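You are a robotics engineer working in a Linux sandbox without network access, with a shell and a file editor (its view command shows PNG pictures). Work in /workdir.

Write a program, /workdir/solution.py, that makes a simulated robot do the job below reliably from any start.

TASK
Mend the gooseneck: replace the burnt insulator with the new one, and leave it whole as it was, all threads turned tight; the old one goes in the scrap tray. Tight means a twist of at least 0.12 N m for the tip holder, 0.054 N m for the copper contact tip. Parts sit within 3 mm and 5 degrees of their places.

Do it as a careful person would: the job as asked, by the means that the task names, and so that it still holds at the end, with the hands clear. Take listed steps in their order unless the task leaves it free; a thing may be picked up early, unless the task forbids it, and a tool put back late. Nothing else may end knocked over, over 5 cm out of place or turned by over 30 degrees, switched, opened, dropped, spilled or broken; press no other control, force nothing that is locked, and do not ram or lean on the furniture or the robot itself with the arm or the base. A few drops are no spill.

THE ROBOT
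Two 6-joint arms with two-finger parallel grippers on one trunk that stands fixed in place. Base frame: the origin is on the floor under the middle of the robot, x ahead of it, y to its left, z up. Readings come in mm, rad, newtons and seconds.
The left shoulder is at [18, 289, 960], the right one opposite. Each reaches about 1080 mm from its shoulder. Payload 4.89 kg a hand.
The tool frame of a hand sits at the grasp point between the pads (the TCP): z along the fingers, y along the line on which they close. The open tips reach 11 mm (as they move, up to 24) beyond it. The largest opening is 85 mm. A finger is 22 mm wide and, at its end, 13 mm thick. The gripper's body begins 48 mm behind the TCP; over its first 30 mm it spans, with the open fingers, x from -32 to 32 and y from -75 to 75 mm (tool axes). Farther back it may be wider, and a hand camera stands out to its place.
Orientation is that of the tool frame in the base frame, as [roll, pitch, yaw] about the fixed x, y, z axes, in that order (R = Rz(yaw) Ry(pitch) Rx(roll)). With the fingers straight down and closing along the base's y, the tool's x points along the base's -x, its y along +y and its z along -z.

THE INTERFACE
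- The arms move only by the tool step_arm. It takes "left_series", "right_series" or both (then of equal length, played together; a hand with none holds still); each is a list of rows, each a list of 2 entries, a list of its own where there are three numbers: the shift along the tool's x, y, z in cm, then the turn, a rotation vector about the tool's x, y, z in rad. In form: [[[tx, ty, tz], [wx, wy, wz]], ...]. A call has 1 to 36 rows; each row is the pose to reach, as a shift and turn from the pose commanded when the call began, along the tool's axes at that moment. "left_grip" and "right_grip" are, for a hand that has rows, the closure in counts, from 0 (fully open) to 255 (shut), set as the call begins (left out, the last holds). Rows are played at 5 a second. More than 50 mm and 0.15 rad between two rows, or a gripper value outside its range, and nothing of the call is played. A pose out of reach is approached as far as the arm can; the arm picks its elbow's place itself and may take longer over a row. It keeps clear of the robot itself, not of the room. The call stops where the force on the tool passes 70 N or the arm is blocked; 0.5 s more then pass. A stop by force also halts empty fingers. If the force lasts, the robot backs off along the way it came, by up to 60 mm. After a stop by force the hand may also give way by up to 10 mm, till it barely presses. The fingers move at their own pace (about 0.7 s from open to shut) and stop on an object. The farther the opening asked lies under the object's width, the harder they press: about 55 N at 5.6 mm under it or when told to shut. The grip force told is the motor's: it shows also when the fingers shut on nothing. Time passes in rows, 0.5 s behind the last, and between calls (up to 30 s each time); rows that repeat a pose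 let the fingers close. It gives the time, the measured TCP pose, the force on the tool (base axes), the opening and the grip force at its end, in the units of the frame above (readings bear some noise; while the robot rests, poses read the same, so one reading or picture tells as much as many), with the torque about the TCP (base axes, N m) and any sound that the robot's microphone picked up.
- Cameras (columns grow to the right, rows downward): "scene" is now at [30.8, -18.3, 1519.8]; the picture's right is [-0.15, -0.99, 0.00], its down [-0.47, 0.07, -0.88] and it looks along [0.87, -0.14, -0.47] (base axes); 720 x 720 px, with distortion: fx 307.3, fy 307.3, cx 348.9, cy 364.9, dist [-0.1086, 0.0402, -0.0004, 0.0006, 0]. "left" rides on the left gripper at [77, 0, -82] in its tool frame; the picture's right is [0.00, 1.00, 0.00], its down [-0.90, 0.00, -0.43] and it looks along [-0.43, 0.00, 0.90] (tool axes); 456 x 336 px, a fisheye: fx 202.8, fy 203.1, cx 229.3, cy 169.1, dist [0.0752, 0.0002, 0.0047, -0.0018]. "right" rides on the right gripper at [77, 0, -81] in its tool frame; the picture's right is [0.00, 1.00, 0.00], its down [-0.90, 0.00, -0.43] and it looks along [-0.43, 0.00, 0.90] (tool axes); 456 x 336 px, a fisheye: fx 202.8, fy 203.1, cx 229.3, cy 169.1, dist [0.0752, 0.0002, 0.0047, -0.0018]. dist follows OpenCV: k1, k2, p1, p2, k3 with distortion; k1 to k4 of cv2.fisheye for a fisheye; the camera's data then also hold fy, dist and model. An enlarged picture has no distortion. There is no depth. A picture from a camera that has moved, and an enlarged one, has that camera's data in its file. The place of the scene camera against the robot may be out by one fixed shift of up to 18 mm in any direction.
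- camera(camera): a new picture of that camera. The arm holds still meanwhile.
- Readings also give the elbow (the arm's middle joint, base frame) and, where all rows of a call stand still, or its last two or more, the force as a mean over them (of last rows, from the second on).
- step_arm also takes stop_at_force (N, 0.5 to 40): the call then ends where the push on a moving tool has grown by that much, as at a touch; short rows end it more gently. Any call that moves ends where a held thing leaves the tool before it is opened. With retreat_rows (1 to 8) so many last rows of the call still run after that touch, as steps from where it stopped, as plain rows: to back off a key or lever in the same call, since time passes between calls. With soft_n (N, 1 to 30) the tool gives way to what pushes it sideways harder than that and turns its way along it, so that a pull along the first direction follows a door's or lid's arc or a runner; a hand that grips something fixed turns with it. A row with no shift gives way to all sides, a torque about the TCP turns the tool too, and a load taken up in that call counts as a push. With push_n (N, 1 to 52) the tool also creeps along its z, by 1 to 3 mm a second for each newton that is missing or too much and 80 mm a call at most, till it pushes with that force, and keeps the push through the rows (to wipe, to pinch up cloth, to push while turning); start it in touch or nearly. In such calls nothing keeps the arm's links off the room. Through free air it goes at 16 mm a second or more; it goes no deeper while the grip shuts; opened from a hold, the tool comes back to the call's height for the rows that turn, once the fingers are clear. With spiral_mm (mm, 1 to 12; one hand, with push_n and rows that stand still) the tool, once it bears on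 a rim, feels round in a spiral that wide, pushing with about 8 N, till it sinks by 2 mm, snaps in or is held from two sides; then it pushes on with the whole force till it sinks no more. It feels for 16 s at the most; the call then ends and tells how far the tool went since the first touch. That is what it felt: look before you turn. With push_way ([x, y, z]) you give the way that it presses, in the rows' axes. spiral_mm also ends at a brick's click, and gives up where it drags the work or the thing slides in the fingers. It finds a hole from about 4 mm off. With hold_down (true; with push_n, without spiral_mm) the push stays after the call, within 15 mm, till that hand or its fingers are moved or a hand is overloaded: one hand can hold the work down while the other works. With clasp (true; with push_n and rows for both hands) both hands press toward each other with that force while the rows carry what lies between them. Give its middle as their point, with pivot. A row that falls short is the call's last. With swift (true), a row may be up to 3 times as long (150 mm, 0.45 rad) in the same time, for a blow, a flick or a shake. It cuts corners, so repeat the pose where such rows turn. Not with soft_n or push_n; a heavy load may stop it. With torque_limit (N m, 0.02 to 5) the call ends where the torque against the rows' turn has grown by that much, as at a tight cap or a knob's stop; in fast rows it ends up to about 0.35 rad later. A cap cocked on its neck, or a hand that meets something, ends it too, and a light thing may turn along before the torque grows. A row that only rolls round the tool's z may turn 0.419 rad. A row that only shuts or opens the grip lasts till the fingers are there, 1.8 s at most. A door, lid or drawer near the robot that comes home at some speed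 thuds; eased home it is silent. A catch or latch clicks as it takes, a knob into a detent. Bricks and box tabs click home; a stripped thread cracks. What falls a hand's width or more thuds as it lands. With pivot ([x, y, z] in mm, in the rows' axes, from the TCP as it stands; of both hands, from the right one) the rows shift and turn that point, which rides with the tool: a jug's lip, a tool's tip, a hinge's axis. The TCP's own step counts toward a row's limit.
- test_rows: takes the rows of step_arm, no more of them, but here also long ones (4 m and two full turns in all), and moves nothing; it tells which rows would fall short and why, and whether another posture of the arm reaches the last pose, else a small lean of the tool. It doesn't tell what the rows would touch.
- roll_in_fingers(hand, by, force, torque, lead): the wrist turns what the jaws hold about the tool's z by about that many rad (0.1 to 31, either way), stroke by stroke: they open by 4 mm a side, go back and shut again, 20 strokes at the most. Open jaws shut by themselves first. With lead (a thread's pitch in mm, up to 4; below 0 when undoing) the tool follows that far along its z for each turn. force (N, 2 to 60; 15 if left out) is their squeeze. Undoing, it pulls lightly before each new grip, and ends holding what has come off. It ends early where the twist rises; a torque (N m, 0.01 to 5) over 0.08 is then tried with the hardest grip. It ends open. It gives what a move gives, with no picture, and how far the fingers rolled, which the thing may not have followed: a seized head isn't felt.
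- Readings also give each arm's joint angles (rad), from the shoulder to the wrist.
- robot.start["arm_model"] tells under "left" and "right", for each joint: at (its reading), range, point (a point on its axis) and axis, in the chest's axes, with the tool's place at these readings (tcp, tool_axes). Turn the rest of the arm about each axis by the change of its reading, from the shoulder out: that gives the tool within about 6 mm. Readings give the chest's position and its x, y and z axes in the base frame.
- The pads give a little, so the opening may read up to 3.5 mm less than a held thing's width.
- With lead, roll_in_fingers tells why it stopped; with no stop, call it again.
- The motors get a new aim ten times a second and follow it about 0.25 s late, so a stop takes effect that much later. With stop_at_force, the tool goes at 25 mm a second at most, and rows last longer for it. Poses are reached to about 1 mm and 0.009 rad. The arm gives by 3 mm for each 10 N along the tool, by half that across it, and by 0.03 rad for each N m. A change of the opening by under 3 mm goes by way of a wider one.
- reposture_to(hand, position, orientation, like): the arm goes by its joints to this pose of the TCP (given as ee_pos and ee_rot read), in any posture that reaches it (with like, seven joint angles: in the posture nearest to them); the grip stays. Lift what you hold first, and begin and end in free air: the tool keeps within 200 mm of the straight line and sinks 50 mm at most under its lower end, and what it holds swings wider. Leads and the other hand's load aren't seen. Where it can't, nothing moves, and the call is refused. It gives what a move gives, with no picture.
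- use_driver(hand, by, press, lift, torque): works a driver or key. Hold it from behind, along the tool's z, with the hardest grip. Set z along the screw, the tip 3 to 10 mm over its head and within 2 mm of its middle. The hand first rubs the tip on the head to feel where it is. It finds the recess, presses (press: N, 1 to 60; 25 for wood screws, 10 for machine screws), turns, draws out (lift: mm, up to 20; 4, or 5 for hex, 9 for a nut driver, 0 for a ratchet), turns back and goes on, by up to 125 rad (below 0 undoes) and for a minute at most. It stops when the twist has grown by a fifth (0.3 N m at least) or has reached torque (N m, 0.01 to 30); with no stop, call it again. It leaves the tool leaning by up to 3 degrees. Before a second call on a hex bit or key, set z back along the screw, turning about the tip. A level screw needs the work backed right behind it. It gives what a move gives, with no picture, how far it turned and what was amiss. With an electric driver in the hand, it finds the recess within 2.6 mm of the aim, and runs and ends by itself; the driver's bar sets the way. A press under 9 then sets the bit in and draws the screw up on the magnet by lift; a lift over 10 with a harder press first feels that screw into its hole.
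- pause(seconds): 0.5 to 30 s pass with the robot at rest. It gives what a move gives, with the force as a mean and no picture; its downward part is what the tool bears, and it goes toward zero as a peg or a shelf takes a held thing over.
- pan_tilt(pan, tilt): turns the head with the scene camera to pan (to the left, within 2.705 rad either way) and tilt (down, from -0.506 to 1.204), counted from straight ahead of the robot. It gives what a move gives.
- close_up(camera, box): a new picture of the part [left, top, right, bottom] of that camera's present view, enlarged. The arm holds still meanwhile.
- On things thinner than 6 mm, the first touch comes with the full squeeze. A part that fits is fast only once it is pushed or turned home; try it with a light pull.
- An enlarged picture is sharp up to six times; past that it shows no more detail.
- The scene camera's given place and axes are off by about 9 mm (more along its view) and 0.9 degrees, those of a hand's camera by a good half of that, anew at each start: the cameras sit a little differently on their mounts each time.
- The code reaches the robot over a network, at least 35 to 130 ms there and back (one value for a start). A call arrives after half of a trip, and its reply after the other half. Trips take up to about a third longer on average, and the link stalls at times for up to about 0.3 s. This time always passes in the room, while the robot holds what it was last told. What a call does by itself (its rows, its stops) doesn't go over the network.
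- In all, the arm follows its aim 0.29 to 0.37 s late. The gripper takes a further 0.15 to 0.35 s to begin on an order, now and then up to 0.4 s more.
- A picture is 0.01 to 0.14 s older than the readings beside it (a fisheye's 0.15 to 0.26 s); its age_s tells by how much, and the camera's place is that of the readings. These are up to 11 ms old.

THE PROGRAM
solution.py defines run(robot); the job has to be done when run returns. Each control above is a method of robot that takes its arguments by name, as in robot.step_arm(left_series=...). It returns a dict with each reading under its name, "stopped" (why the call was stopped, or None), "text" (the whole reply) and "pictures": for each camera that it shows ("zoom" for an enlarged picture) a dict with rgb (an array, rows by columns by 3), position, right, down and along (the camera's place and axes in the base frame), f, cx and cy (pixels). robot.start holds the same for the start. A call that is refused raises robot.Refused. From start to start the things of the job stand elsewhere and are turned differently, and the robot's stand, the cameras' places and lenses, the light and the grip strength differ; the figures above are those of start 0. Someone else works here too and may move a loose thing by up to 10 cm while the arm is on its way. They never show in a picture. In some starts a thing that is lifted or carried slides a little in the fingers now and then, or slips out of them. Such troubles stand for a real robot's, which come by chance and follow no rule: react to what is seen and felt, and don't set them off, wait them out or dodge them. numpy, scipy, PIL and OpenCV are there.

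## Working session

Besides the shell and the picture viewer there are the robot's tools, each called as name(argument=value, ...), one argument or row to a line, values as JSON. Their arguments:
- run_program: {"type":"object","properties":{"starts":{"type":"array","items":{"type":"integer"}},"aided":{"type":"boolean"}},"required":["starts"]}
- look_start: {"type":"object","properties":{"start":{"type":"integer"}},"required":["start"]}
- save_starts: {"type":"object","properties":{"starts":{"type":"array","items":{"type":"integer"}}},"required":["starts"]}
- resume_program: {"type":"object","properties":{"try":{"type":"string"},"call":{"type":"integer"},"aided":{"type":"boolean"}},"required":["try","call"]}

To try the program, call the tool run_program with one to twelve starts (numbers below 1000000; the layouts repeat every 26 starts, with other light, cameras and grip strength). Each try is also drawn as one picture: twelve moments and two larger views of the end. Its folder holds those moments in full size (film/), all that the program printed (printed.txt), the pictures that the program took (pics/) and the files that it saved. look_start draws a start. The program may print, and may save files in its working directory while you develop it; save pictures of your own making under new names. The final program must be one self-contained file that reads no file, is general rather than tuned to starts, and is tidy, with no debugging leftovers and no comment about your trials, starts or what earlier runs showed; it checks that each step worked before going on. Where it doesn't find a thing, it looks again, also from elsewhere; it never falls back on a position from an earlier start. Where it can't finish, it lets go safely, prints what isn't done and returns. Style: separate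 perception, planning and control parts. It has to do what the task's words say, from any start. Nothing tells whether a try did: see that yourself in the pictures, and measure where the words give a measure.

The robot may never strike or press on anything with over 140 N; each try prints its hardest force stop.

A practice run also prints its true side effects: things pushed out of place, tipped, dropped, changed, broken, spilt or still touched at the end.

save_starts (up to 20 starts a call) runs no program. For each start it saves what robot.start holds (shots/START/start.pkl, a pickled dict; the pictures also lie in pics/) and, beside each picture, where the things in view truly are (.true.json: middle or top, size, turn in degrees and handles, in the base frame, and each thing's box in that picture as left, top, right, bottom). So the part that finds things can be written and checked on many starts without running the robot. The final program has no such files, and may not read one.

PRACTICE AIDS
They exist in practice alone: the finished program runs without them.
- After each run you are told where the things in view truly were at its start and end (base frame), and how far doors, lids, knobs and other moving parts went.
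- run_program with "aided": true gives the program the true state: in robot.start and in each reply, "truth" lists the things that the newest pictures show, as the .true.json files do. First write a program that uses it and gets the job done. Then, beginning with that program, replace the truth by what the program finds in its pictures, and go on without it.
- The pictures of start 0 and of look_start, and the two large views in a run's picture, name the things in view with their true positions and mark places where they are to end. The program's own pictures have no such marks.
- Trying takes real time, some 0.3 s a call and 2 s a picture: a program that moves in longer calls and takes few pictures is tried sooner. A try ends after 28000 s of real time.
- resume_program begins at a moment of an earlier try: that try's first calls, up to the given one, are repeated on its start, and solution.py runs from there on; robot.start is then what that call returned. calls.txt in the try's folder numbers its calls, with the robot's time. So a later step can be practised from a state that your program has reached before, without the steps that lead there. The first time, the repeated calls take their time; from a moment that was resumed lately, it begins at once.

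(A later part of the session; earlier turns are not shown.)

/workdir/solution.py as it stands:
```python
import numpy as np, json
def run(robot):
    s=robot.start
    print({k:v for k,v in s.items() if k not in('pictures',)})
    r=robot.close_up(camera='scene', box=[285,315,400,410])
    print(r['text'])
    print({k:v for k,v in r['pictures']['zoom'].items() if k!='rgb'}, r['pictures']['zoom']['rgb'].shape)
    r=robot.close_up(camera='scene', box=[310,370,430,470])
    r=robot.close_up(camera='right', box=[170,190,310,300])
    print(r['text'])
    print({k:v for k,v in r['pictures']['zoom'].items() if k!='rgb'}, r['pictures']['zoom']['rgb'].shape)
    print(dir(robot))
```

View /tmp/m.png

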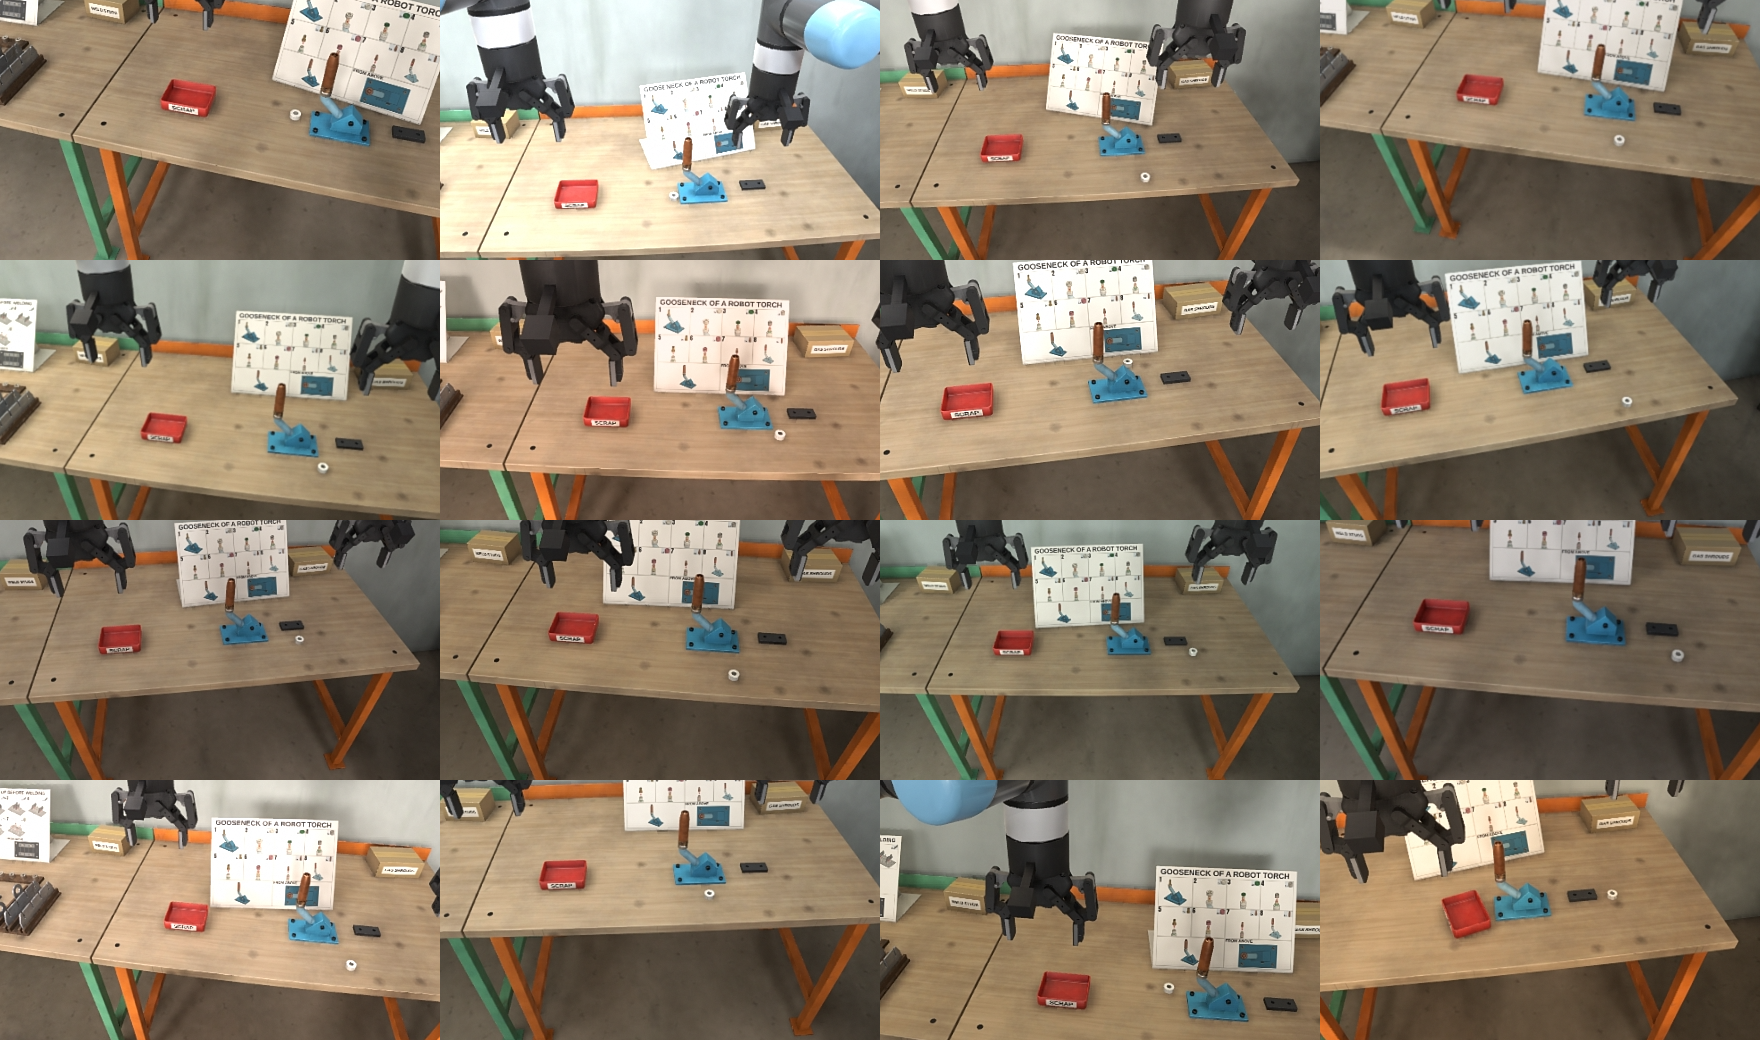

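```bash
mkdir -p /workdir/dev; cd /workdir/dev; cat > xlib.py <<'EOF'
import numpy as np, json, pickle, math
from scipy.spatial.transform import Rotation as Rot
import cv2
np.set_printoptions(precision=2, suppress=True, linewidth=150)
def down(yaw=0.0):
    return Rot.from_euler('z',yaw).as_matrix()@np.diag([-1.,1,-1])
def aim(z, xhint):
    z=np.array(z,float); z/=np.linalg.norm(z); x=np.array(xhint,float); x-=z*(x@z); x/=np.linalg.norm(x)
    return np.column_stack([x,np.cross(z,x),z])
class X:
    def __init__(s,robot):
        s.r=robot; s.last=robot.start; s.truth={}
        s.note(robot.start)
    def note(s,r):
        if 'right_ee_pos' in r: s.last=r
        for t in r.get('truth',[]) or []: s.truth[t['name']]=t
        return r
    def pose(s,h):
        return np.array(s.last[h+'_ee_pos'],float), Rot.from_euler('xyz',s.last[h+'_ee_rot']).as_matrix()
    def show(s,h,tag=''):
        r=s.last
        print(f"[{tag}] t={r['t']} p={r[h+'_ee_pos']} rot={r[h+'_ee_rot']} F={r[h+'_force']} T={r[h+'_torque']} open={r[h+'_opening']} gf={r[h+'_gripper_force']} stop={r['stopped']} pics={list(r.get('pictures',{}))}")
        extra=[l for l in r['text'].split('\n') if not l.startswith(('t:','left_','right_','chest','head'))]
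        if extra: print('     ',extra)
    def rows(s,h,p,R,step=40,astep=0.14):
        p0,R0=s.pose(h)
        if R is None: R=R0
        d=R0.T@(np.array(p,float)-p0); w=Rot.from_matrix(R0.T@R).as_rotvec()
        n=int(max(1,math.ceil(np.linalg.norm(d)/step),math.ceil(np.linalg.norm(w)/astep)))
        return [[list(map(float,d*k/n/10)),list(map(float,w*k/n))] for k in range(1,n+1)]
    def move(s,h,p,R=None,step=40,tag='move',hold=0,**kw):
        while True:
            rows=s.rows(h,p,R,step)
            done=len(rows)+hold<=36
            rows=(rows+[rows[-1]]*hold)[:36]
            s.note(s.r.step_arm(**{h+'_series':rows},**kw))
            if done or s.last['stopped']: break
        s.show(h,tag); return s.last
    def rel(s,h,d,w=(0,0,0),n=1,tag='rel',hold=0,**kw):
        p0,R0=s.pose(h); d=R0.T@np.array(d,float); w=np.array(w,float)
        rows=[[list(map(float,d*k/n/10)),list(map(float,w*k/n))] for k in range(1,n+1)]
        rows+= [rows[-1]]*hold
        s.note(s.r.step_arm(**{h+'_series':rows},**kw)); s.show(h,tag); return s.last
    def grip(s,h,c,n=1,tag='grip'):
        s.note(s.r.step_arm(**{h+'_series':[[[0,0,0],[0,0,0]]]*n,h+'_grip':int(c)})); s.show(h,f'{tag} {c}'); return s.last
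    def cam(s,c):
        r=s.note(s.r.camera(camera=c)); return r['pictures'][c]
    def zoom(s,c,box):
        r=s.note(s.r.close_up(camera=c,box=[int(round(b)) for b in box])); return r['pictures']['zoom']
    def campose(s,h):
        p,R=s.pose(h); c=p+R@np.array([77,0,-81.5])
        M=R@np.array([[0,1,0],[-0.9028,0,-0.43],[-0.43,0,0.9028]]).T
        return c,M
    def proj(s,h,P):
        c,M=s.campose(h); v=M.T@(np.array(P,float)-c); th=math.atan2(math.hypot(v[0],v[1]),v[2]); td=th*(1+0.075*th*th)
        r=math.hypot(v[0],v[1])+1e-9
        return np.array([229+203*td*v[0]/r,169+203*td*v[1]/r])
    def look(s,h,P,half=40):
        u=s.proj(h,P); u=np.clip(u,half,[456-half,336-half])
        return s.zoom(h,[u[0]-half,u[1]-half,u[0]+half,u[1]+half])
    def ptruth(s):
        for t in s.truth.values(): print('    ',t)
EOF
cat > e1.py <<'EOF'
def run(robot):
    x=X(robot)
    N=np.array(x.truth['long nozzle']['centre'][:2]+[0.])
    Z=np.array([0,0,1.])
    # left hand as an observer
    d=np.array([0.55,-0.75,-0.25]); d/=np.linalg.norm(d)
    RL=aim([0.5,-0.65,0.05],[0,0,1])
    x.move('left',N+[-200,220,1050],aim([0.4,-0.5,-0.6],[-0.5,0.6,0.5]))
    print(x.last['left_joint angles'])
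    x.move('left',N+[-70,90,900],aim([0.6,-0.75,-0.15],[0,0,1]))
    print(x.last['left_joint angles'])
    x.cam('left'); x.look('left',N+Z*905,70)
    x.move('right',N+Z*1010,down())
    x.cam('right'); x.look('right',N+Z*940,40)
    for c in (60,120,150): x.grip('right',c)
    x.move('right',N+Z*940,down(),stop_at_force=10)
    x.grip('right',190)
    x.note(robot.pause(seconds=0.5)); x.show('right')
    for i in range(6):
        x.rel('right',[0,0,3],hold=2,stop_at_force=35)
    x.look('left',N+Z*905,70)
    x.rel('right',[0,0,80],n=8,stop_at_force=35)
    x.cam('left')
    x.look('left',N+Z*905,60)
    x.look('left',N+Z*935,38)
    x.look('left',N+Z*880,38)
    x.ptruth()
EOF
cat xlib.py e1.py > ../solution.py
```

```text
(no output)
```

run_program(
  starts=[1],
  aided=true,
)

```text
start 1: the program ran to its end; ended at 33 s after 25 calls; force stops 0; side effects: neck nozzle is still touched; picture: runs/004_start1/film.png
truly, at the start (base frame, mm): new insulator middle [840.0, -123.0, 747.0], turned 68.0 degrees; long nozzle middle [790.0, -190.0, 916.0], turned -90.0 degrees; burnt insulator middle [790.0, -190.0, 865.0], turned -90.0 degrees; neck scrap top [790.0, 160.0, 744.0], turned -90.0 degrees
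truly, at the end (base frame, mm): new insulator middle [840.0, -123.0, 747.0], turned 68.0 degrees; green seal ring middle [790.0, -190.0, 876.0], turned -90.0 degrees; steel sleeve middle [790.0, -190.0, 888.0], turned -90.0 degrees; gas diffuser middle [789.0, -191.0, 913.0], turned -90.0 degrees; tip holder middle [790.0, -190.0, 912.0], turned -90.0 degrees; copper contact tip middle [790.0, -190.0, 940.0], turned -90.0 degrees; long nozzle middle [791.0, -191.0, 1014.0], turned -90.0 degrees; burnt insulator middle [790.0, -190.0, 865.0], turned -90.0 degrees; neck scrap top [790.0, 160.0, 744.0], turned -90.0 degrees; scrap tray middle [790.0, 160.0, 756.0], turned -90.0 degrees; leaflet middle [1031.0, -285.0, 873.0], turned -87.0 degrees; tip block middle [810.0, -420.0, 746.0], turned -90.0 degrees
open=27.3 gf=26.2 stop=None pics=[]
      ["right joints allow a turn about the tool's z of: [2.793, -3.142]"]
[rel] t=27.9 p=[791.3, -190.3, 951.5] rot=[3.14, -0.005, -3.141] F=[-4.0, -0.3, -6.8] T=[0.04, 0.16, -0.02] open=27.3 gf=25.9 stop=None pics=[]
      ["right joints allow a turn about the tool's z of: [2.793, -3.142]"]
[rel] t=29.2 p=[791.5, -190.3, 954.8] rot=[-3.142, -0.003, -3.141] F=[-2.8, 0.5, -5.4] T=[0.01, 0.12, 0.02] open=27.3 gf=25.6 stop=None pics=[]
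      ["right joints allow a turn about the tool's z of: [2.793, -3.142]"]
[rel] t=33.1 p=[791.0, -190.8, 1036.0] rot=[3.14, -0.002, 3.142] F=[-0.6, 0.4, -1.7] T=[-0.02, 0.05, -0.01] open=27.3 gf=26.3 stop=None pics=[]
      ["right joints allow a turn about the tool's z of: [2.793, -3.142]", 'heard: pop']
     {'name': 'new insulator', 'centre': [840.0, -123.0, 747.0], 'size': [28.0, 27.0, 14.0], 'yaw': 68.0, 'tilt': 0, 'foot_top_z': [740.0, 754.0]}
     {'name': 'long nozzle', 'centre': [791.0, -191.0, 1014.0], 'size': [27.0, 26.0, 88.0], 'yaw': -90.0, 'tilt': 1, 'foot_top_z': [970.0, 1059.0]}
     {'name': 'burnt insulator', 'centre': [790.0, -190.0, 865.0], 'size': [28.0, 27.0, 14.0], 'yaw': -90.0, 'tilt': 0, 'foot_top_z': [858.0, 872.0]}
     {'name': 'neck scrap', 'top': [790.0, 160.0, 744.0], 'size': [124.0, 94.0], 'yaw': -90.0}
     {'name': 'scrap tray', 'centre': [790.0, 160.0, 756.0], 'size': [130.0, 100.0, 32.0], 'yaw': -90.0, 'tilt': 0, 'foot_top_z': [740.0, 772.0]}
     {'name': 'leaflet', 'centre': [1031.0, -285.0, 873.0], 'size': [420.0, 193.0, 265.0], 'yaw': -87.0, 'tilt': 0, 'foot_top_z': [740.0, 1005.0]}
     {'name': 'tip block', 'centre': [810.0, -420.0, 746.0], 'size': [80.0, 36.0, 12.0], 'yaw': -90.0, 'tilt': 0, 'foot_top_z': [740.0, 752.0]}
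     {'name': 'copper contact tip', 'centre': [790.0, -190.0, 940.0], 'size': [14.0, 12.0, 37.0], 'yaw': -90.0, 'tilt': 0, 'foot_top_z': [921.0, 958.0]}
     {'name': 'green seal ring', 'centre': [790.0, -190.0, 876.0], 'size': [20.0, 19.0, 8.0], 'yaw': -90.0, 'tilt': 0, 'foot_top_z': [872.0, 880.0]}
     {'name': 'steel sleeve', 'centre': [790.0, -190.0, 888.0], 'size': [20.0, 19.0, 16.0], 'yaw': -90.0, 'tilt': 0, 'foot_top_z': [880.0, 896.0]}
     {'name': 'gas diffuser', 'centre': [789.0, -191.0, 913.0], 'size': [20.0, 19.0, 14.0], 'yaw': -90.0, 'tilt': 0, 'foot_top_z': [906.0, 920.0]}
     {'name': 'tip holder', 'centre': [790.0, -190.0, 912.0], 'size': [17.0, 20.0, 32.0], 'yaw': -90.0, 'tilt': 0, 'foot_top_z': [896.0, 928.0]}
```

```bash
cd /workdir; d=$(ls -d runs/* | tail -1); cat $d/printed.txt | cut -c1-400; ls $d/pics | grep png; cat $d/calls.txt | cut -c1-150
```

```text
[move] t=2.6 p=[589.6, 29.5, 1048.7] rot=[-3.042, 0.81, 2.384] F=[0.4, 0.2, 0.2] T=[0.01, 0.01, 0.01] open=85.1 gf=0.1 stop=None pics=[]
      ["left joints allow a turn about the tool's z of: [2.618, -3.316]"]
[0.267, 0.182, 0.0, 2.011, 2.901, 1.129, -0.368]
[move] t=7.7 p=[720.6, -100.1, 903.0] rot=[-3.128, -1.417, -0.916] F=[-0.3, -0.4, 0.6] T=[0.01, 0.01, -0.04] open=85.1 gf=0.1 stop=None pics=[]
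      ["left joints allow a turn about the tool's z of: [6.109, 0.0]"]
[0.354, 1.047, 0.0, 1.529, 3.967, 1.031, 3.046]
[move] t=10.5 p=[788.2, -188.0, 1011.2] rot=[-3.14, -0.002, 3.142] F=[-0.3, -0.2, 0.4] T=[-0.02, 0.03, 0.02] open=85.2 gf=0.0 stop=None pics=[]
      ["right joints allow a turn about the tool's z of: [2.793, -3.142]"]
[grip 60] t=12.2 p=[787.6, -188.3, 1010.9] rot=[3.142, 0.002, 3.141] F=[0.1, 0.3, 0.3] T=[-0.02, -0.02, 0.02] open=65.3 gf=0.0 stop=None pics=[]
      ["right joints allow a turn about the tool's z of: [2.793, -3.142]"]
[grip 120] t=13.5 p=[787.6, -188.3, 1010.9] rot=[3.142, 0.002, 3.141] F=[-0.3, 0.3, 0.4] T=[0.01, -0.03, 0.04] open=45.3 gf=0.0 stop=None pics=[]
      ["right joints allow a turn about the tool's z of: [2.793, -3.142]"]
[grip 150] t=14.8 p=[787.6, -188.2, 1010.9] rot=[3.142, 0.002, 3.141] F=[-0.9, 0.2, -0.4] T=[0.0, 0.0, 0.01] open=35.6 gf=0.2 stop=None pics=[]
      ["right joints allow a turn about the tool's z of: [2.793, -3.142]"]
[move] t=18.3 p=[789.7, -191.1, 937.8] rot=[3.142, 0.002, 3.141] F=[0.1, -0.6, -0.2] T=[-0.02, 0.0, 0.05] open=35.6 gf=0.0 stop=None pics=[]
      ["right joints allow a turn about the tool's z of: [2.793, -3.142]"]
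[grip 190] t=20.3 p=[789.7, -190.6, 937.8] rot=[3.14, 0.002, 3.141] F=[-0.1, 2.9, -0.2] T=[0.02, 0.02, -0.02] open=27.3 gf=25.7 stop=None pics=[]
      ["right joints allow a turn about the tool's z of: [2.793, -3.142]"]
[] t=21.3 p=[789.7, -190.6, 937.8] rot=[3.14, 0.002, 3.141] F=[-0.5, 3.0, 0.6] T=[-0.01, -0.02, -0.03] open=27.3 gf=25.8 stop=None pics=[]
[rel] t=22.6 p=[790.0, -190.7, 937.8] rot=[3.138, -0.004, -3.142] F=[-1.7, 2.7, -6.0] T=[0.06, 0.08, 0.02] open=27.3 gf=25.9 stop=None pics=[]
      ["right joints allow a turn about the tool's z of: [2.793, -3.142]"]
[rel] t=23.9 p=[790.1, -190.8, 938.2] rot=[3.136, -0.005, -3.142] F=[-0.4, 2.8, -11.4] T=[0.15, -0.03, 0.04] open=27.3 gf=25.6 stop=None pics=[]
      ["right joints allow a turn about the tool's z of: [2.793, -3.142]"]
[rel] t=25.3 p=[790.0, -190.7, 941.0] rot=[3.136, -0.005, -3.142] F=[-0.9, 3.1, -11.5] T=[0.15, -0.02, 0.0] open=27.3 gf=25.9 stop=None pics=[]
      ["right joints allow a turn about the tool's z of: [2.793, -3.142]"]
[rel] t=26.6 p=[790.7, -190.7, 943.2] rot=[3.136, -0.008, -3.141] F=[-2.2, 3.6, -12.4] T=[0.18, 0.11, 0.0] open=27.3 gf=26.2 stop=None pics=[]
      ["right joints allow a turn about the tool's z of: [2.793, -3.142]"]
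[rel] t=27.9 p=[791.3, -190.3, 951.5] rot=[3.14, -0.005, -3.141] F=[-4.0, -0.3, -6.8] T=[0.04, 0.16, -0.02] open=27.3 gf=25.9 stop=None pics=[]
      ["right joints allow a turn about the tool's z of: [2.793, -3.142]"]
[rel] t=29.2 p=[791.5, -190.3, 954.8] rot=[-3.142, -0.003, -3.141] F=[-2.8, 0.5, -5.4] T=[0.01, 0.12, 0.02] open=27.3 gf=25.6 stop=None pics=[]
      ["right joints allow a turn about the tool's z of: [2.793, -3.142]"]
[rel] t=33.1 p=[791.0, -190.8, 1036.0] rot=[3.14, -0.002, 3.142] F=[-0.6, 0.4, -1.7] T=[-0.02, 0.05, -0.01] open=27.3 gf=26.3 stop=None pics=[]
      ["right joints allow a turn about the tool's z of: [2.793, -3.142]", 'heard: pop']
     {'name': 'new insulator', 'centre': [840.0, -123.0, 747.0], 'size': [28.0, 27.0, 14.0], 'yaw': 68.0, 'tilt': 0, 'foot_top_z': [740.0, 754.0]}
     {'name': 'long nozzle', 'centre': [791.0, -191.0, 1014.0], 'size': [27.0, 26.0, 88.0], 'yaw': -90.0, 'tilt': 1, 'foot_top_z': [970.0, 1059.0]}
     {'name': 'burnt insulator', 'centre': [790.0, -190.0, 865.0], 'size': [28.0, 27.0, 14.0], 'yaw': -90.0, 'tilt': 0, 'foot_top_z': [858.0, 872.0]}
     {'name': 'neck scrap', 'top': [790.0, 160.0, 744.0], 'size': [124.0, 94.0], 'yaw': -90.0}
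     {'name': 'scrap tray', 'centre': [790.0, 160.0, 756.0], 'size': [130.0, 100.0, 32.0], 'yaw': -90.0, 'tilt': 0, 'foot_top_z': [740.0, 772.0]}
     {'name': 'leaflet', 'centre': [1031.0, -285.0, 873.0], 'size': [420.0, 193.0, 265.0], 'yaw': -87.0, 'tilt': 0, 'foot_top_z': [740.0, 1005.0]}
     {'name': 'tip block', 'centre': [810.0, -420.0, 746.0], 'size': [80.0, 36.0, 12.0], 'yaw': -90.0, 'tilt': 0, 'foot_top_z': [740.0, 752.0]}
     {'name': 'copper contact tip', 'centre': [790.0, -190.0, 940.0], 'size': [14.0, 12.0, 37.0], 'yaw': -90.0, 'tilt': 0, 'foot_top_z': [921.0, 958.0]}
     {'name': 'green seal ring', 'centre': [790.0, -190.0, 876.0], 'size': [20.0, 19.0, 8.0], 'yaw': -90.0, 'tilt': 0, 'foot_top_z': [872.0, 880.0]}
     {'name': 'steel sleeve', 'centre': [790.0, -190.0, 888.0], 'size': [20.0, 19.0, 16.0], 'yaw': -90.0, 'tilt': 0, 'foot_top_z': [880.0, 896.0]}
     {'name': 'gas diffuser', 'centre': [789.0, -191.0, 913.0], 'size': [20.0, 19.0, 14.0], 'yaw': -90.0, 'tilt': 0, 'foot_top_z': [906.0, 920.0]}
     {'name': 'tip holder', 'centre': [790.0, -190.0, 912.0], 'size': [17.0, 20.0, 32.0], 'yaw': -90.0, 'tilt': 0, 'foot_top_z': [896.0, 928.0]}
000_left.png
000_right.png
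000_scene.png
004_left.png
005_zoom.png
007_right.png
008_zoom.png
024_zoom.png
027_left.png
028_zoom.png
029_zoom.png
030_zoom.png
1 2.6 s step_arm
2 7.7 s step_arm
3 7.8 s camera
4 7.8 s close_up
5 10.5 s step_arm
6 10.6 s camera
7 10.7 s close_up
8 12.2 s step_arm
9 13.5 s step_arm
10 14.8 s step_arm
11 18.3 s step_arm
12 20.3 s step_arm
13 21.3 s pause
14 22.6 s step_arm
15 23.9 s step_arm
16 25.3 s step_arm
17 26.6 s step_arm
18 27.9 s step_arm
19 29.2 s step_arm
20 29.2 s close_up
21 33.1 s step_arm
22 33.2 s camera
23 33.3 s close_up
24 33.3 s close_up
25 33.4 s close_up
```

```bash
cd /workdir; cat > dev/mont.py <<'EOF'
import sys, glob, os
from PIL import Image, ImageDraw
# usage: mont.py run size cols names...
run=sorted(glob.glob(f'/workdir/runs/{sys.argv[1]}*'))[-1] if sys.argv[1]!='last' else sorted(glob.glob('/workdir/runs/*'))[-1]
S=int(sys.argv[2]); C=int(sys.argv[3]); fs=[]
for n in sys.argv[4:]:
    fs+=sorted(glob.glob(f'{run}/pics/{n}*.png')) or sorted(glob.glob(f'{run}/{n}'))
W=Image.new('RGB',(S*C,S*((len(fs)+C-1)//C)))
for i,f in enumerate(fs):
    im=Image.open(f).convert('RGB'); k=S/max(im.size); im=im.resize((int(im.width*k),int(im.height*k)),Image.LANCZOS)
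    ImageDraw.Draw(im).text((3,3),os.path.basename(f)[:-4],fill=(255,255,0))
    W.paste(im,(i%C*S,i//C*S))
W.save('/tmp/m.png'); print(run,len(fs))
EOF
python3 dev/mont.py last 456 4 004 005 007 008 027 028 029 030
```

```text
/workdir/runs/004_start1 8
```

View /tmp/m.png

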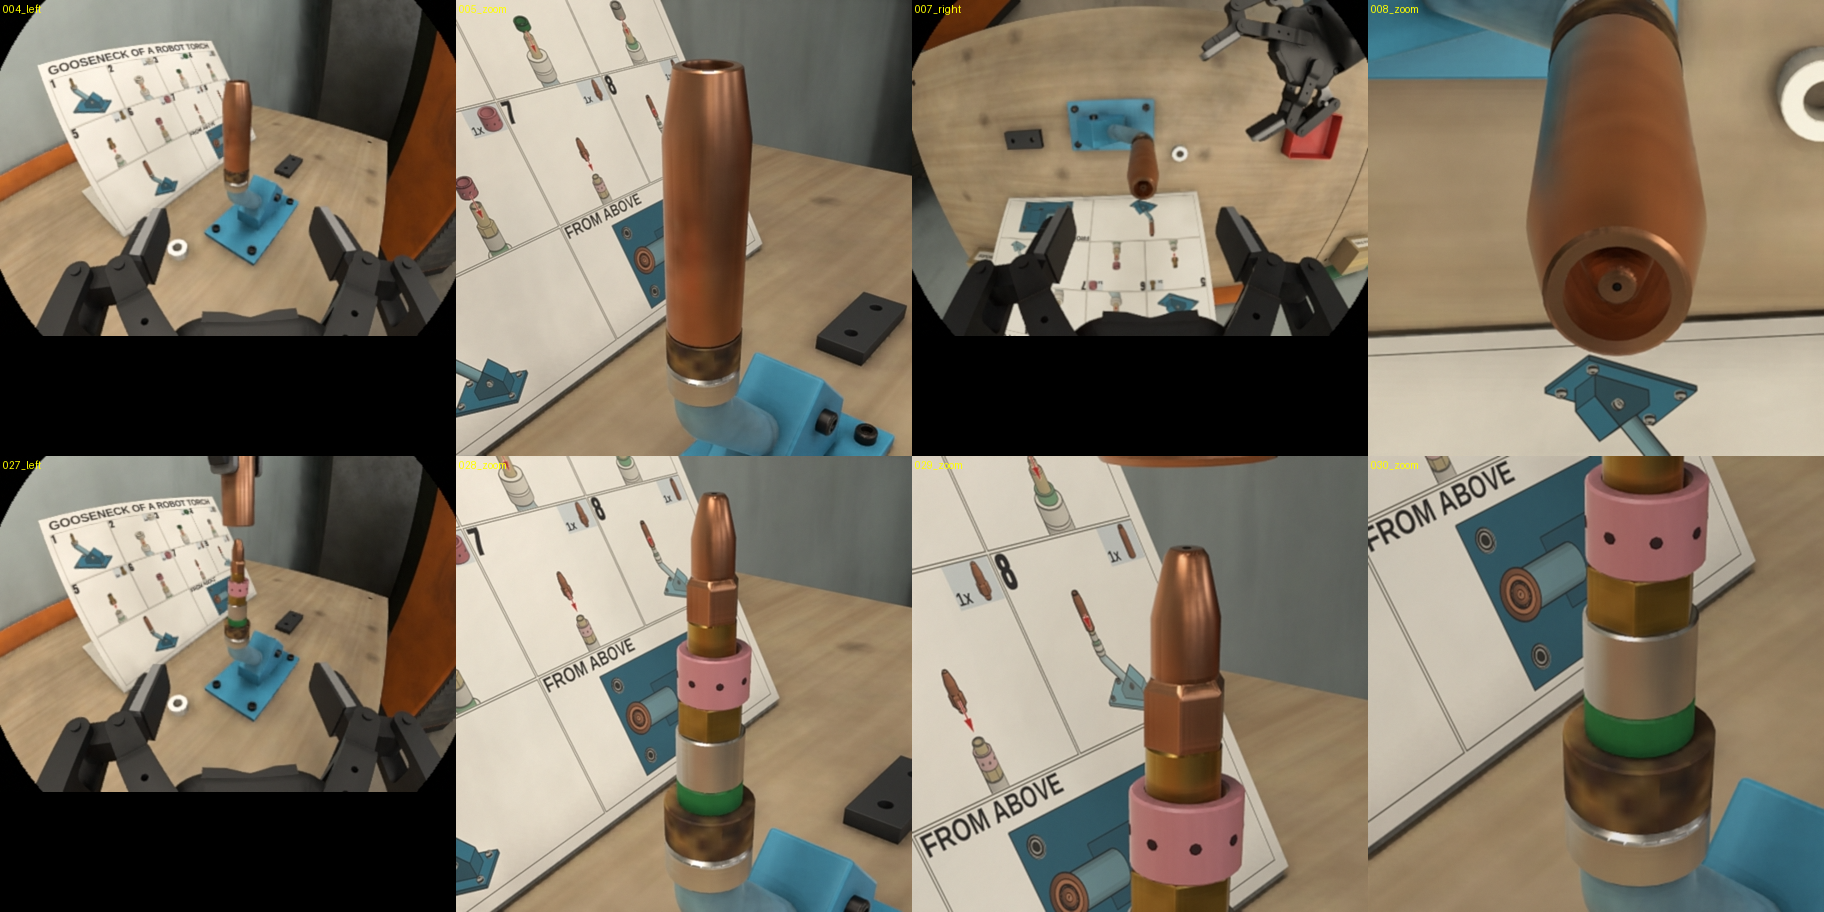

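```bash
cd /workdir/dev; cat > e2.py <<'EOF'
def run(robot):
    x=X(robot); h='right'
    cp,cR=x.pose(h)
    def go(p,R=None,hold=0,tag='',step=40,**kw):
        nonlocal cp,cR
        if R is None: R=cR
        p=np.array(p,float)
        d=cR.T@(p-cp); w=Rot.from_matrix(cR.T@R).as_rotvec()
        n=int(max(1,math.ceil(np.linalg.norm(d)/step),math.ceil(np.linalg.norm(w)/0.14)))
        rows=[[list(map(float,d*k/n/10)),list(map(float,w*k/n))] for k in range(1,n+1)]
        rows+=[rows[-1]]*hold
        r=x.note(robot.step_arm(right_series=rows,**kw)); dd=p-cp; cp,cR=p,R
        mp,mR=x.pose(h)
        print(tag,'t',r['t'],'step',dd,'err',mp-cp,'roterr(mrad)',1000*Rot.from_matrix(mR@cR.T).as_rotvec(),r['right_joint angles'],r['stopped'])
    P=np.array([700,-300,950.])
    go(P,down()); go(P,tag='same'); go(P,tag='same')
    for ax in range(3):
        e=np.eye(3)[ax]
        for k in (0.5,1,1.5,2,3,2.5,2,1.5,1,0.5,0,-1,-2,0): go(P+e*k)
    for k in range(2):
        for d in ([0,0,60],[60,0,0],[0,60,0],[-60,0,0],[0,-60,0],[0,0,-60]):
            go(P+d); go(P,hold=3,tag='back')
    for yaw in (0.5,1.57,0,-1.57,0): go(P,down(yaw),hold=3,tag=f'yaw {yaw}')
    print(robot.test_rows(right_series=[[[0,0,0],[0,0,0]],[[-40,0,0],[0,0,0]]]))
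EOF
cat xlib.py e2.py > ../solution.py
```

```text
(no output)
```

run_program(
  starts=[1],
  aided=true,
)

```text
start 1: the program ran to its end; ended at 92 s after 75 calls; force stops 0; side effects: none; picture: runs/005_start1/film.png
truly, at the start (base frame, mm): new insulator middle [840.0, -123.0, 747.0], turned 68.0 degrees; long nozzle middle [790.0, -190.0, 916.0], turned -90.0 degrees; burnt insulator middle [790.0, -190.0, 865.0], turned -90.0 degrees; neck scrap top [790.0, 160.0, 744.0], turned -90.0 degrees
truly, at the end (base frame, mm): new insulator middle [840.0, -123.0, 747.0], turned 68.0 degrees; long nozzle middle [790.0, -190.0, 916.0], turned -90.0 degrees; burnt insulator middle [790.0, -190.0, 865.0], turned -90.0 degrees; neck scrap top [790.0, 160.0, 744.0], turned -90.0 degrees; tip block middle [810.0, -420.0, 746.0], turned -90.0 degrees; leaflet middle [1031.0, -285.0, 873.0], turned -87.0 degrees
-0.017, 0.431, 0.0, 1.543, 1.974, 1.571, -0.017] None
 t 71.6 step [  0. -60.   0.] err [1.5 0.6 0.5] roterr(mrad) [ 1.59 -2.   -0.59] [-0.117, 0.414, 0.0, 1.569, 1.983, 1.569, -0.115] None
back t 73.3 step [ 0. 60.  0.] err [-2.   0.5 -0.6] roterr(mrad) [-0.59 -2.   -0.59] [-0.021, 0.424, 0.0, 1.555, 1.981, 1.571, -0.021] None
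 t 74.4 step [  0.   0. -60.] err [ 1.1  0.6 -1. ] roterr(mrad) [-0.59  0.   -0.59] [-0.021, 0.497, 0.0, 1.618, 2.115, 1.571, -0.021] None
back t 76.1 step [ 0.  0. 60.] err [-0.9  1.6  0. ] roterr(mrad) [-0.59 -2.   -0.59] [-0.019, 0.428, 0.0, 1.55, 1.977, 1.571, -0.019] None
yaw 0.5 t 78.3 step [0. 0. 0.] err [-0.8  1.2  0. ] roterr(mrad) [ 1.48 -1.47 -4.41] [-0.021, 0.428, 0.0, 1.55, 1.977, 1.571, -0.517] None
yaw 1.57 t 81.2 step [0. 0. 0.] err [-0.3  0.2  0.1] roterr(mrad) [ 2.    1.59 -1.41] [-0.023, 0.429, 0.0, 1.546, 1.974, 1.569, -1.592] None
yaw 0 t 84.9 step [0. 0. 0.] err [-0.6  0.1  0.1] roterr(mrad) [-0.59 -2.    3.59] [-0.023, 0.428, 0.0, 1.55, 1.979, 1.571, -0.026] None
yaw -1.57 t 88.6 step [0. 0. 0.] err [0.1 1.1 0.3] roterr(mrad) [-3.    1.58  4.4 ] [-0.019, 0.431, 0.0, 1.545, 1.974, 1.574, 1.546] None
yaw 0 t 92.3 step [0. 0. 0.] err [-0.1  0.3 -0.5] roterr(mrad) [ 0.6  -4.    3.59] [-0.021, 0.429, 0.0, 1.55, 1.981, 1.569, -0.024] None
{'stopped': None, 'text': 'right hand would fall short: row 2 (row 2: joint 3 at its end (1 is at the shoulder); short by 157.0 mm and 0.0 rad; no clear posture reaches the last pose from here)', 'right hand would fall short': 'row 2 (row 2: joint 3 at its end (1 is at the shoulder); short by 157.0 mm and 0.0 rad; no clear posture reaches the last pose from here)', 'truth': [{'name': 'new insulator', 'centre': [840.0, -123.0, 747.0], 'size': [28.0, 27.0, 14.0], 'yaw': 68.0, 'tilt': 0, 'foot_top_z': [740.0, 754.0]}, {'name': 'long nozzle', 'centre': [790.0, -190.0, 916.0], 'size': [27.0, 26.0, 88.0], 'yaw': -90.0, 'tilt': 0, 'foot_top_z': [872.0, 960.0]}, {'name': 'burnt insulator', 'centre': [790.0, -190.0, 865.0], 'size': [28.0, 27.0, 14.0], 'yaw': -90.0, 'tilt': 0, 'foot_top_z': [858.0, 872.0]}, {'name': 'neck scrap',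 'top': [790.0, 160.0, 744.0], 'size': [124.0, 94.0], 'yaw': -90.0}, {'name': 'tip block', 'centre': [810.0, -420.0, 746.0], 'size': [80.0, 36.0, 12.0], 'yaw': -90.0, 'tilt': 0, 'foot_top_z': [740.0, 752.0]}, {'name': 'leaflet', 'centre': [1031.0, -285.0, 873.0], 'size': [420.0, 193.0, 265.0], 'yaw': -87.0, 'tilt': 0, 'foot_top_z': [740.0, 1005.0]}], 'pictures': {}}
```

```bash
cd /workdir; d=$(ls -d runs/* | tail -1); cat $d/printed.txt | cut -c1-600 | sed 's/  */ /g; s/roterr(mrad)/r/; s/None//' | head -64
```

```text
 t 2.4 step [ 229.3 4.9 -213.8] err [ 0.7 -1.6 -2.5] r [-0.59 2. 0.41] [-0.024, 0.433, 0.0, 1.546, 1.977, 1.571, -0.024] 
same t 3.3 step [0. 0. 0.] err [ 0.8 -1.9 -2.1] r [-0.41 -2. 0.41] [-0.024, 0.431, 0.0, 1.55, 1.983, 1.571, -0.024] 
same t 4.2 step [0. 0. 0.] err [ 0.8 -1.9 -2.1] r [-0.41 -2. 0.41] [-0.024, 0.431, 0.0, 1.55, 1.983, 1.571, -0.024] 
 t 5.1 step [0.5 0. 0. ] err [ 1.1 -0.6 -1.3] r [-0.41 -2. 0.41] [-0.023, 0.433, 0.0, 1.545, 1.979, 1.571, -0.023] 
 t 6.0 step [0.5 0. 0. ] err [ 0.6 -0.6 -1.3] r [-0.41 -2. 0.41] [-0.023, 0.433, 0.0, 1.545, 1.979, 1.571, -0.023] 
 t 6.9 step [0.5 0. 0. ] err [ 1.1 -0.6 -1.3] r [-0.41 -2. 0.41] [-0.023, 0.435, 0.0, 1.541, 1.977, 1.571, -0.023] 
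 t 7.8 step [0.5 0. 0. ] err [ 0.6 -0.6 -1.2] r [-0.41 -2. 0.41] [-0.023, 0.435, 0.0, 1.541, 1.977, 1.571, -0.023] 
 t 8.7 step [1. 0. 0.] err [ 1.3 0.1 -1.3] r [-0.41 -2. 0.41] [-0.021, 0.44, 0.0, 1.536, 1.976, 1.571, -0.021] 
 t 9.6 step [-0.5 0. 0. ] err [ 0.7 0.3 -1.2] r [-0.41 -2. 0.41] [-0.021, 0.436, 0.0, 1.539, 1.977, 1.571, -0.021] 
 t 10.6 step [-0.5 0. 0. ] err [ 0.1 0. -0.1] r [-0.41 -2. 0.41] [-0.021, 0.435, 0.0, 1.541, 1.976, 1.571, -0.021] 
 t 11.5 step [-0.5 0. 0. ] err [ 0.6 0. -0.2] r [-0.41 -2. 0.41] [-0.021, 0.435, 0.0, 1.541, 1.976, 1.571, -0.021] 
 t 12.4 step [-0.5 0. 0. ] err [ 0.2 -0.1 -0.1] r [-0.41 -2. 0.41] [-0.021, 0.431, 0.0, 1.545, 1.977, 1.571, -0.021] 
 t 13.3 step [-0.5 0. 0. ] err [ 0.6 0.9 -0.3] r [-0.41 -2. 0.41] [-0.021, 0.433, 0.0, 1.543, 1.977, 1.571, -0.019] 
 t 14.2 step [-0.5 0. 0. ] err [0.1 1.1 0.7] r [-0.41 -2. 0.41] [-0.021, 0.429, 0.0, 1.545, 1.976, 1.571, -0.019] 
 t 15.1 step [-1. 0. 0.] err [-0.9 0.7 0.8] r [-0.41 -2. 0.41] [-0.021, 0.424, 0.0, 1.552, 1.977, 1.571, -0.021] 
 t 16.0 step [-1. 0. 0.] err [-0.9 0.6 -0.3] r [-0.41 -2. 0.41] [-0.021, 0.422, 0.0, 1.557, 1.981, 1.571, -0.021] 
 t 16.9 step [2. 0. 0.] err [-0.8 -0.2 1.2] r [-0.41 -2. 0.41] [-0.023, 0.426, 0.0, 1.548, 1.976, 1.571, -0.021] 
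 t 17.8 step [0. 0.5 0. ] err [ 0.3 0.5 -0.1] r [-0.41 -2. 0.41] [-0.021, 0.429, 0.0, 1.546, 1.977, 1.571, -0.019] 
 t 18.7 step [0. 0.5 0. ] err [-1. 0.9 -0.2] r [-0.41 -2. 0.41] [-0.019, 0.428, 0.0, 1.55, 1.979, 1.571, -0.019] 
 t 19.6 step [0. 0.5 0. ] err [0. 0.5 1.1] r [-0.41 -2. 0.41] [-0.019, 0.429, 0.0, 1.545, 1.976, 1.571, -0.017] 
 t 20.6 step [0. 0.5 0. ] err [ 0. 0.1 -0.1] r [-0.41 -2. 0.41] [-0.019, 0.429, 0.0, 1.546, 1.977, 1.571, -0.017] 
 t 21.5 step [0. 1. 0.] err [ 0.1 0. -0.1] r [-0.41 -2. 0.41] [-0.017, 0.429, 0.0, 1.546, 1.977, 1.571, -0.017] 
 t 22.4 step [ 0. -0.5 0. ] err [ 0. -0.4 -0.2] r [-0.41 -2. 0.41] [-0.019, 0.429, 0.0, 1.546, 1.977, 1.571, -0.017] 
 t 23.3 step [ 0. -0.5 0. ] err [ 0. 0.1 -0.2] r [-0.41 -2. 0.41] [-0.019, 0.429, 0.0, 1.546, 1.977, 1.571, -0.017] 
 t 24.2 step [ 0. -0.5 0. ] err [ 0.1 -0.4 0. ] r [-0.41 -2. 0.41] [-0.021, 0.429, 0.0, 1.546, 1.977, 1.571, -0.019] 
 t 25.1 step [ 0. -0.5 0. ] err [-0.9 0. -0.1] r [-0.41 -2. 0.41] [-0.021, 0.428, 0.0, 1.55, 1.979, 1.571, -0.019] 
 t 26.0 step [ 0. -0.5 0. ] err [ 0. 0.4 -0.2] r [-0.41 -2. 0.41] [-0.021, 0.429, 0.0, 1.546, 1.977, 1.571, -0.019] 
 t 26.9 step [ 0. -0.5 0. ] err [-1.1 0.1 0.1] r [-0.41 -2. 0.41] [-0.021, 0.428, 0.0, 1.55, 1.979, 1.571, -0.021] 
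 t 27.9 step [ 0. -1. 0.] err [-1.7 0.1 0. ] r [-0.41 -2. 0.41] [-0.023, 0.424, 0.0, 1.553, 1.979, 1.571, -0.023] 
 t 28.8 step [ 0. -1. 0.] err [-0.5 0.4 -0.2] r [-0.41 -2. 0.41] [-0.024, 0.428, 0.0, 1.55, 1.979, 1.571, -0.024] 
 t 29.7 step [0. 2. 0.] err [ 0.6 0.2 -0.1] r [-0.41 -2. 0.41] [-0.021, 0.429, 0.0, 1.546, 1.977, 1.571, -0.021] 
 t 30.6 step [0. 0. 0.5] err [ 0.5 0.2 -0.6] r [-0.41 -2. 0.41] [-0.021, 0.429, 0.0, 1.546, 1.977, 1.571, -0.021] 
 t 31.5 step [0. 0. 0.5] err [0.6 0.1 0.1] r [-0.41 -2. 0.41] [-0.021, 0.429, 0.0, 1.545, 1.976, 1.571, -0.021] 
 t 32.4 step [0. 0. 0.5] err [ 0.4 1.2 -0.6] r [-0.41 -2. 0.41] [-0.019, 0.429, 0.0, 1.545, 1.976, 1.571, -0.019] 
 t 33.3 step [0. 0. 0.5] err [-0.5 0.3 0.1] r [-0.41 -2. 0.41] [-0.021, 0.426, 0.0, 1.546, 1.974, 1.571, -0.021] 
 t 34.2 step [0. 0. 1.] err [-0.6 1.3 0.1] r [-0.41 -2. 0.41] [-0.019, 0.426, 0.0, 1.545, 1.97, 1.571, -0.019] 
 t 35.1 step [ 0. 0. -0.5] err [-0.7 1.3 0.6] r [-0.41 -2. 0.41] [-0.019, 0.426, 0.0, 1.545, 1.97, 1.571, -0.019] 
 t 36.0 step [ 0. 0. -0.5] err [-0.7 1.1 0.2] r [-0.41 -2. 0.41] [-0.019, 0.426, 0.0, 1.546, 1.974, 1.571, -0.019] 
 t 36.9 step [ 0. 0. -0.5] err [-0.7 1.1 0.7] r [-0.41 -2. 0.41] [-0.019, 0.426, 0.0, 1.546, 1.974, 1.571, -0.019] 
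 t 37.8 step [ 0. 0. -0.5] err [-0.5 1.2 0.1] r [-0.41 -2. 0.41] [-0.019, 0.428, 0.0, 1.546, 1.976, 1.571, -0.019] 
 t 38.7 step [ 0. 0. -0.5] err [-0.7 1.1 -0.4] r [-0.41 -2. 0.41] [-0.019, 0.428, 0.0, 1.548, 1.977, 1.571, -0.019] 
 t 39.6 step [ 0. 0. -0.5] err [-0.6 1.2 -1. ] r [-0.41 -2. 0.41] [-0.019, 0.429, 0.0, 1.55, 1.981, 1.571, -0.019] 
 t 40.5 step [ 0. 0. -1.] err [-0.7 0.2 -1.2] r [-0.41 -2. 0.41] [-0.021, 0.429, 0.0, 1.552, 1.983, 1.571, -0.021] 
 t 41.5 step [ 0. 0. -1.] err [-0.7 0.2 -0.1] r [-0.41 -2. 0.41] [-0.021, 0.429, 0.0, 1.552, 1.983, 1.571, -0.021] 
 t 42.4 step [0. 0. 2.] err [-0.5 1.2 0. ] r [-0.41 -2. 0.41] [-0.019, 0.428, 0.0, 1.548, 1.977, 1.571, -0.019] 
 t 43.5 step [ 0. 0. 60.] err [0.8 0.3 1.2] r [-0.41 -2. 0.41] [-0.021, 0.382, 0.0, 1.449, 1.834, 1.571, -0.021] 
back t 45.2 step [ 0. 0. -60.] err [ 0.7 1. -0.3] r [-0.41 -2. 0.41] [-0.019, 0.431, 0.0, 1.545, 1.977, 1.571, -0.019] 
 t 46.3 step [60. 0. 0.] err [-2.4 -2.1 -0.4] r [-0.41 -0. 0.41] [-0.023, 0.557, 0.0, 1.349, 1.904, 1.571, -0.023] 
back t 48.0 step [-60. 0. 0.] err [-2.3 0.8 -0.2] r [-0.41 -2. 0.41] [-0.021, 0.424, 0.0, 1.555, 1.981, 1.571, -0.019] 
 t 49.1 step [ 0. 60. 0.] err [-2. 2.8 -0.4] r [-1.59 -2. 0.41] [0.077, 0.457, 0.0, 1.506, 1.963, 1.573, 0.077] 
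back t 50.8 step [ 0. -60. 0.] err [-3.9 1. -0.6] r [-0.41 -2. 0.41] [-0.021, 0.422, 0.0, 1.56, 1.983, 1.571, -0.021] 
 t 51.9 step [-60. 0. 0.] err [-5.9 0. -1.7] r [-0.41 -3. 0.41] [-0.024, 0.288, 0.0, 1.752, 2.044, 1.571, -0.024] 
back t 53.6 step [60. 0. 0.] err [-0.8 -1.2 -0.8] r [-0.41 -2. 0.41] [-0.024, 0.428, 0.0, 1.552, 1.981, 1.571, -0.024] 
 t 54.7 step [ 0. -60. 0.] err [ 2.3 -1.8 -1.1] r [ 1.59 -2. 0.41] [-0.119, 0.415, 0.0, 1.569, 1.988, 1.569, -0.119] 
back t 56.4 step [ 0. 60. 0.] err [ 1. -0.5 -0.1] r [-0.41 -2. 0.41] [-0.023, 0.431, 0.0, 1.545, 1.977, 1.571, -0.023] 
 t 57.5 step [ 0. 0. -60.] err [-2.8 2.8 1.6] r [-0.41 -2. 0.41] [-0.017, 0.487, 0.0, 1.625, 2.114, 1.571, -0.017] 
back t 59.2 step [ 0. 0. 60.] err [-1.6 2.5 1.1] r [-0.41 -2. 0.41] [-0.017, 0.426, 0.0, 1.55, 1.976, 1.571, -0.017] 
 t 60.4 step [ 0. 0. 60.] err [-3. 4.4 1.6] r [-0.41 -3. 0.41] [-0.014, 0.375, 0.0, 1.457, 1.836, 1.571, -0.014] 
back t 62.1 step [ 0. 0. -60.] err [-3.1 2.5 1.5] r [-0.41 -2. 0.41] [-0.017, 0.422, 0.0, 1.553, 1.977, 1.571, -0.017] 
 t 63.2 step [60. 0. 0.] err [-1.3 2.5 1.7] r [ 0.41 2. -0.59] [-0.016, 0.56, 0.0, 1.339, 1.897, 1.571, -0.016] 
back t 64.9 step [-60. 0. 0.] err [ 0.3 2.9 -0.1] r [-0.59 -2. -0.59] [-0.017, 0.431, 0.0, 1.545, 1.977, 1.571, -0.017] 
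 t 66.0 step [ 0. 60. 0.] err [ 2.6 2.9 -0.5] r [-1.59 0. -0.59] [0.077, 0.468, 0.0, 1.491, 1.958, 1.573, 0.077] 
back t 67.7 step [ 0. -60. 0.] err [1.2 2. 0.4] r [-0.59 -2. -0.59] [-0.019, 0.433, 0.0, 1.541, 1.976, 1.571, -0.017] 
 t 68.8 step [-60. 0. 0.] err [ 0.3 1.9 -0.7] r [-0.59 -3. -0.59] [-0.021, 0.3, 0.0, 1.733, 2.039, 1.571, -0.021] 
```

```bash
cd /workdir/dev; cat > e2.py <<'EOF'
def run(robot):
    x=X(robot); h='right'
    cp,cR=x.pose(h); log=[]
    def go(p,R=None,hold=0,tag='',step=40,**kw):
        nonlocal cp,cR
        if R is None: R=cR
        p=np.array(p,float)
        d=cR.T@(p-cp); w=Rot.from_matrix(cR.T@R).as_rotvec()
        n=int(max(1,math.ceil(np.linalg.norm(d)/step-1e-6),math.ceil(np.linalg.norm(w)/0.14)))
        rows=[[list(map(float,d*k/n/10)),list(map(float,w*k/n))] for k in range(1,n+1)]
        rows+=[rows[-1]]*hold
        e0=x.pose(h)[0]-cp
        r=x.note(robot.step_arm(right_series=rows,**kw)); dd=p-cp; cp,cR=p,R
        mp,mR=x.pose(h)
        return mp-cp, mp-cp-e0, mp
    P=np.array([700,-300,950.])
    go(P,down()); go(P)
    for name,dist,step,kw in (('60/30',60,30,{}),('60/10',60,10,{}),('60/2',60,2,{}),('60/30 saf',60,30,dict(stop_at_force=10)),('10/10',10,10,{}),('10/1',10,1,{}),('3/3',3,3,{}),('0',0,3,{}),('10 soft',10,2,dict(soft_n=2))):
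        E=[];D=[];M=[]
        for k in range(16):
            e,d,m=go(P+[0,0,dist*((k+1)%2)],step=step,**kw); E.append(e); D.append(d); M.append(m)
        E=np.array(E);D=np.array(D)
        print(name,'err mean',E.mean(0),'std',E.std(0),'delta rms',np.sqrt((D**2).mean(0)))
        print('   ',np.array(M)[:,0]); print('   ',np.array(M)[:,1])
EOF
cat xlib.py e2.py > ../solution.py
```

```text
(no output)
```

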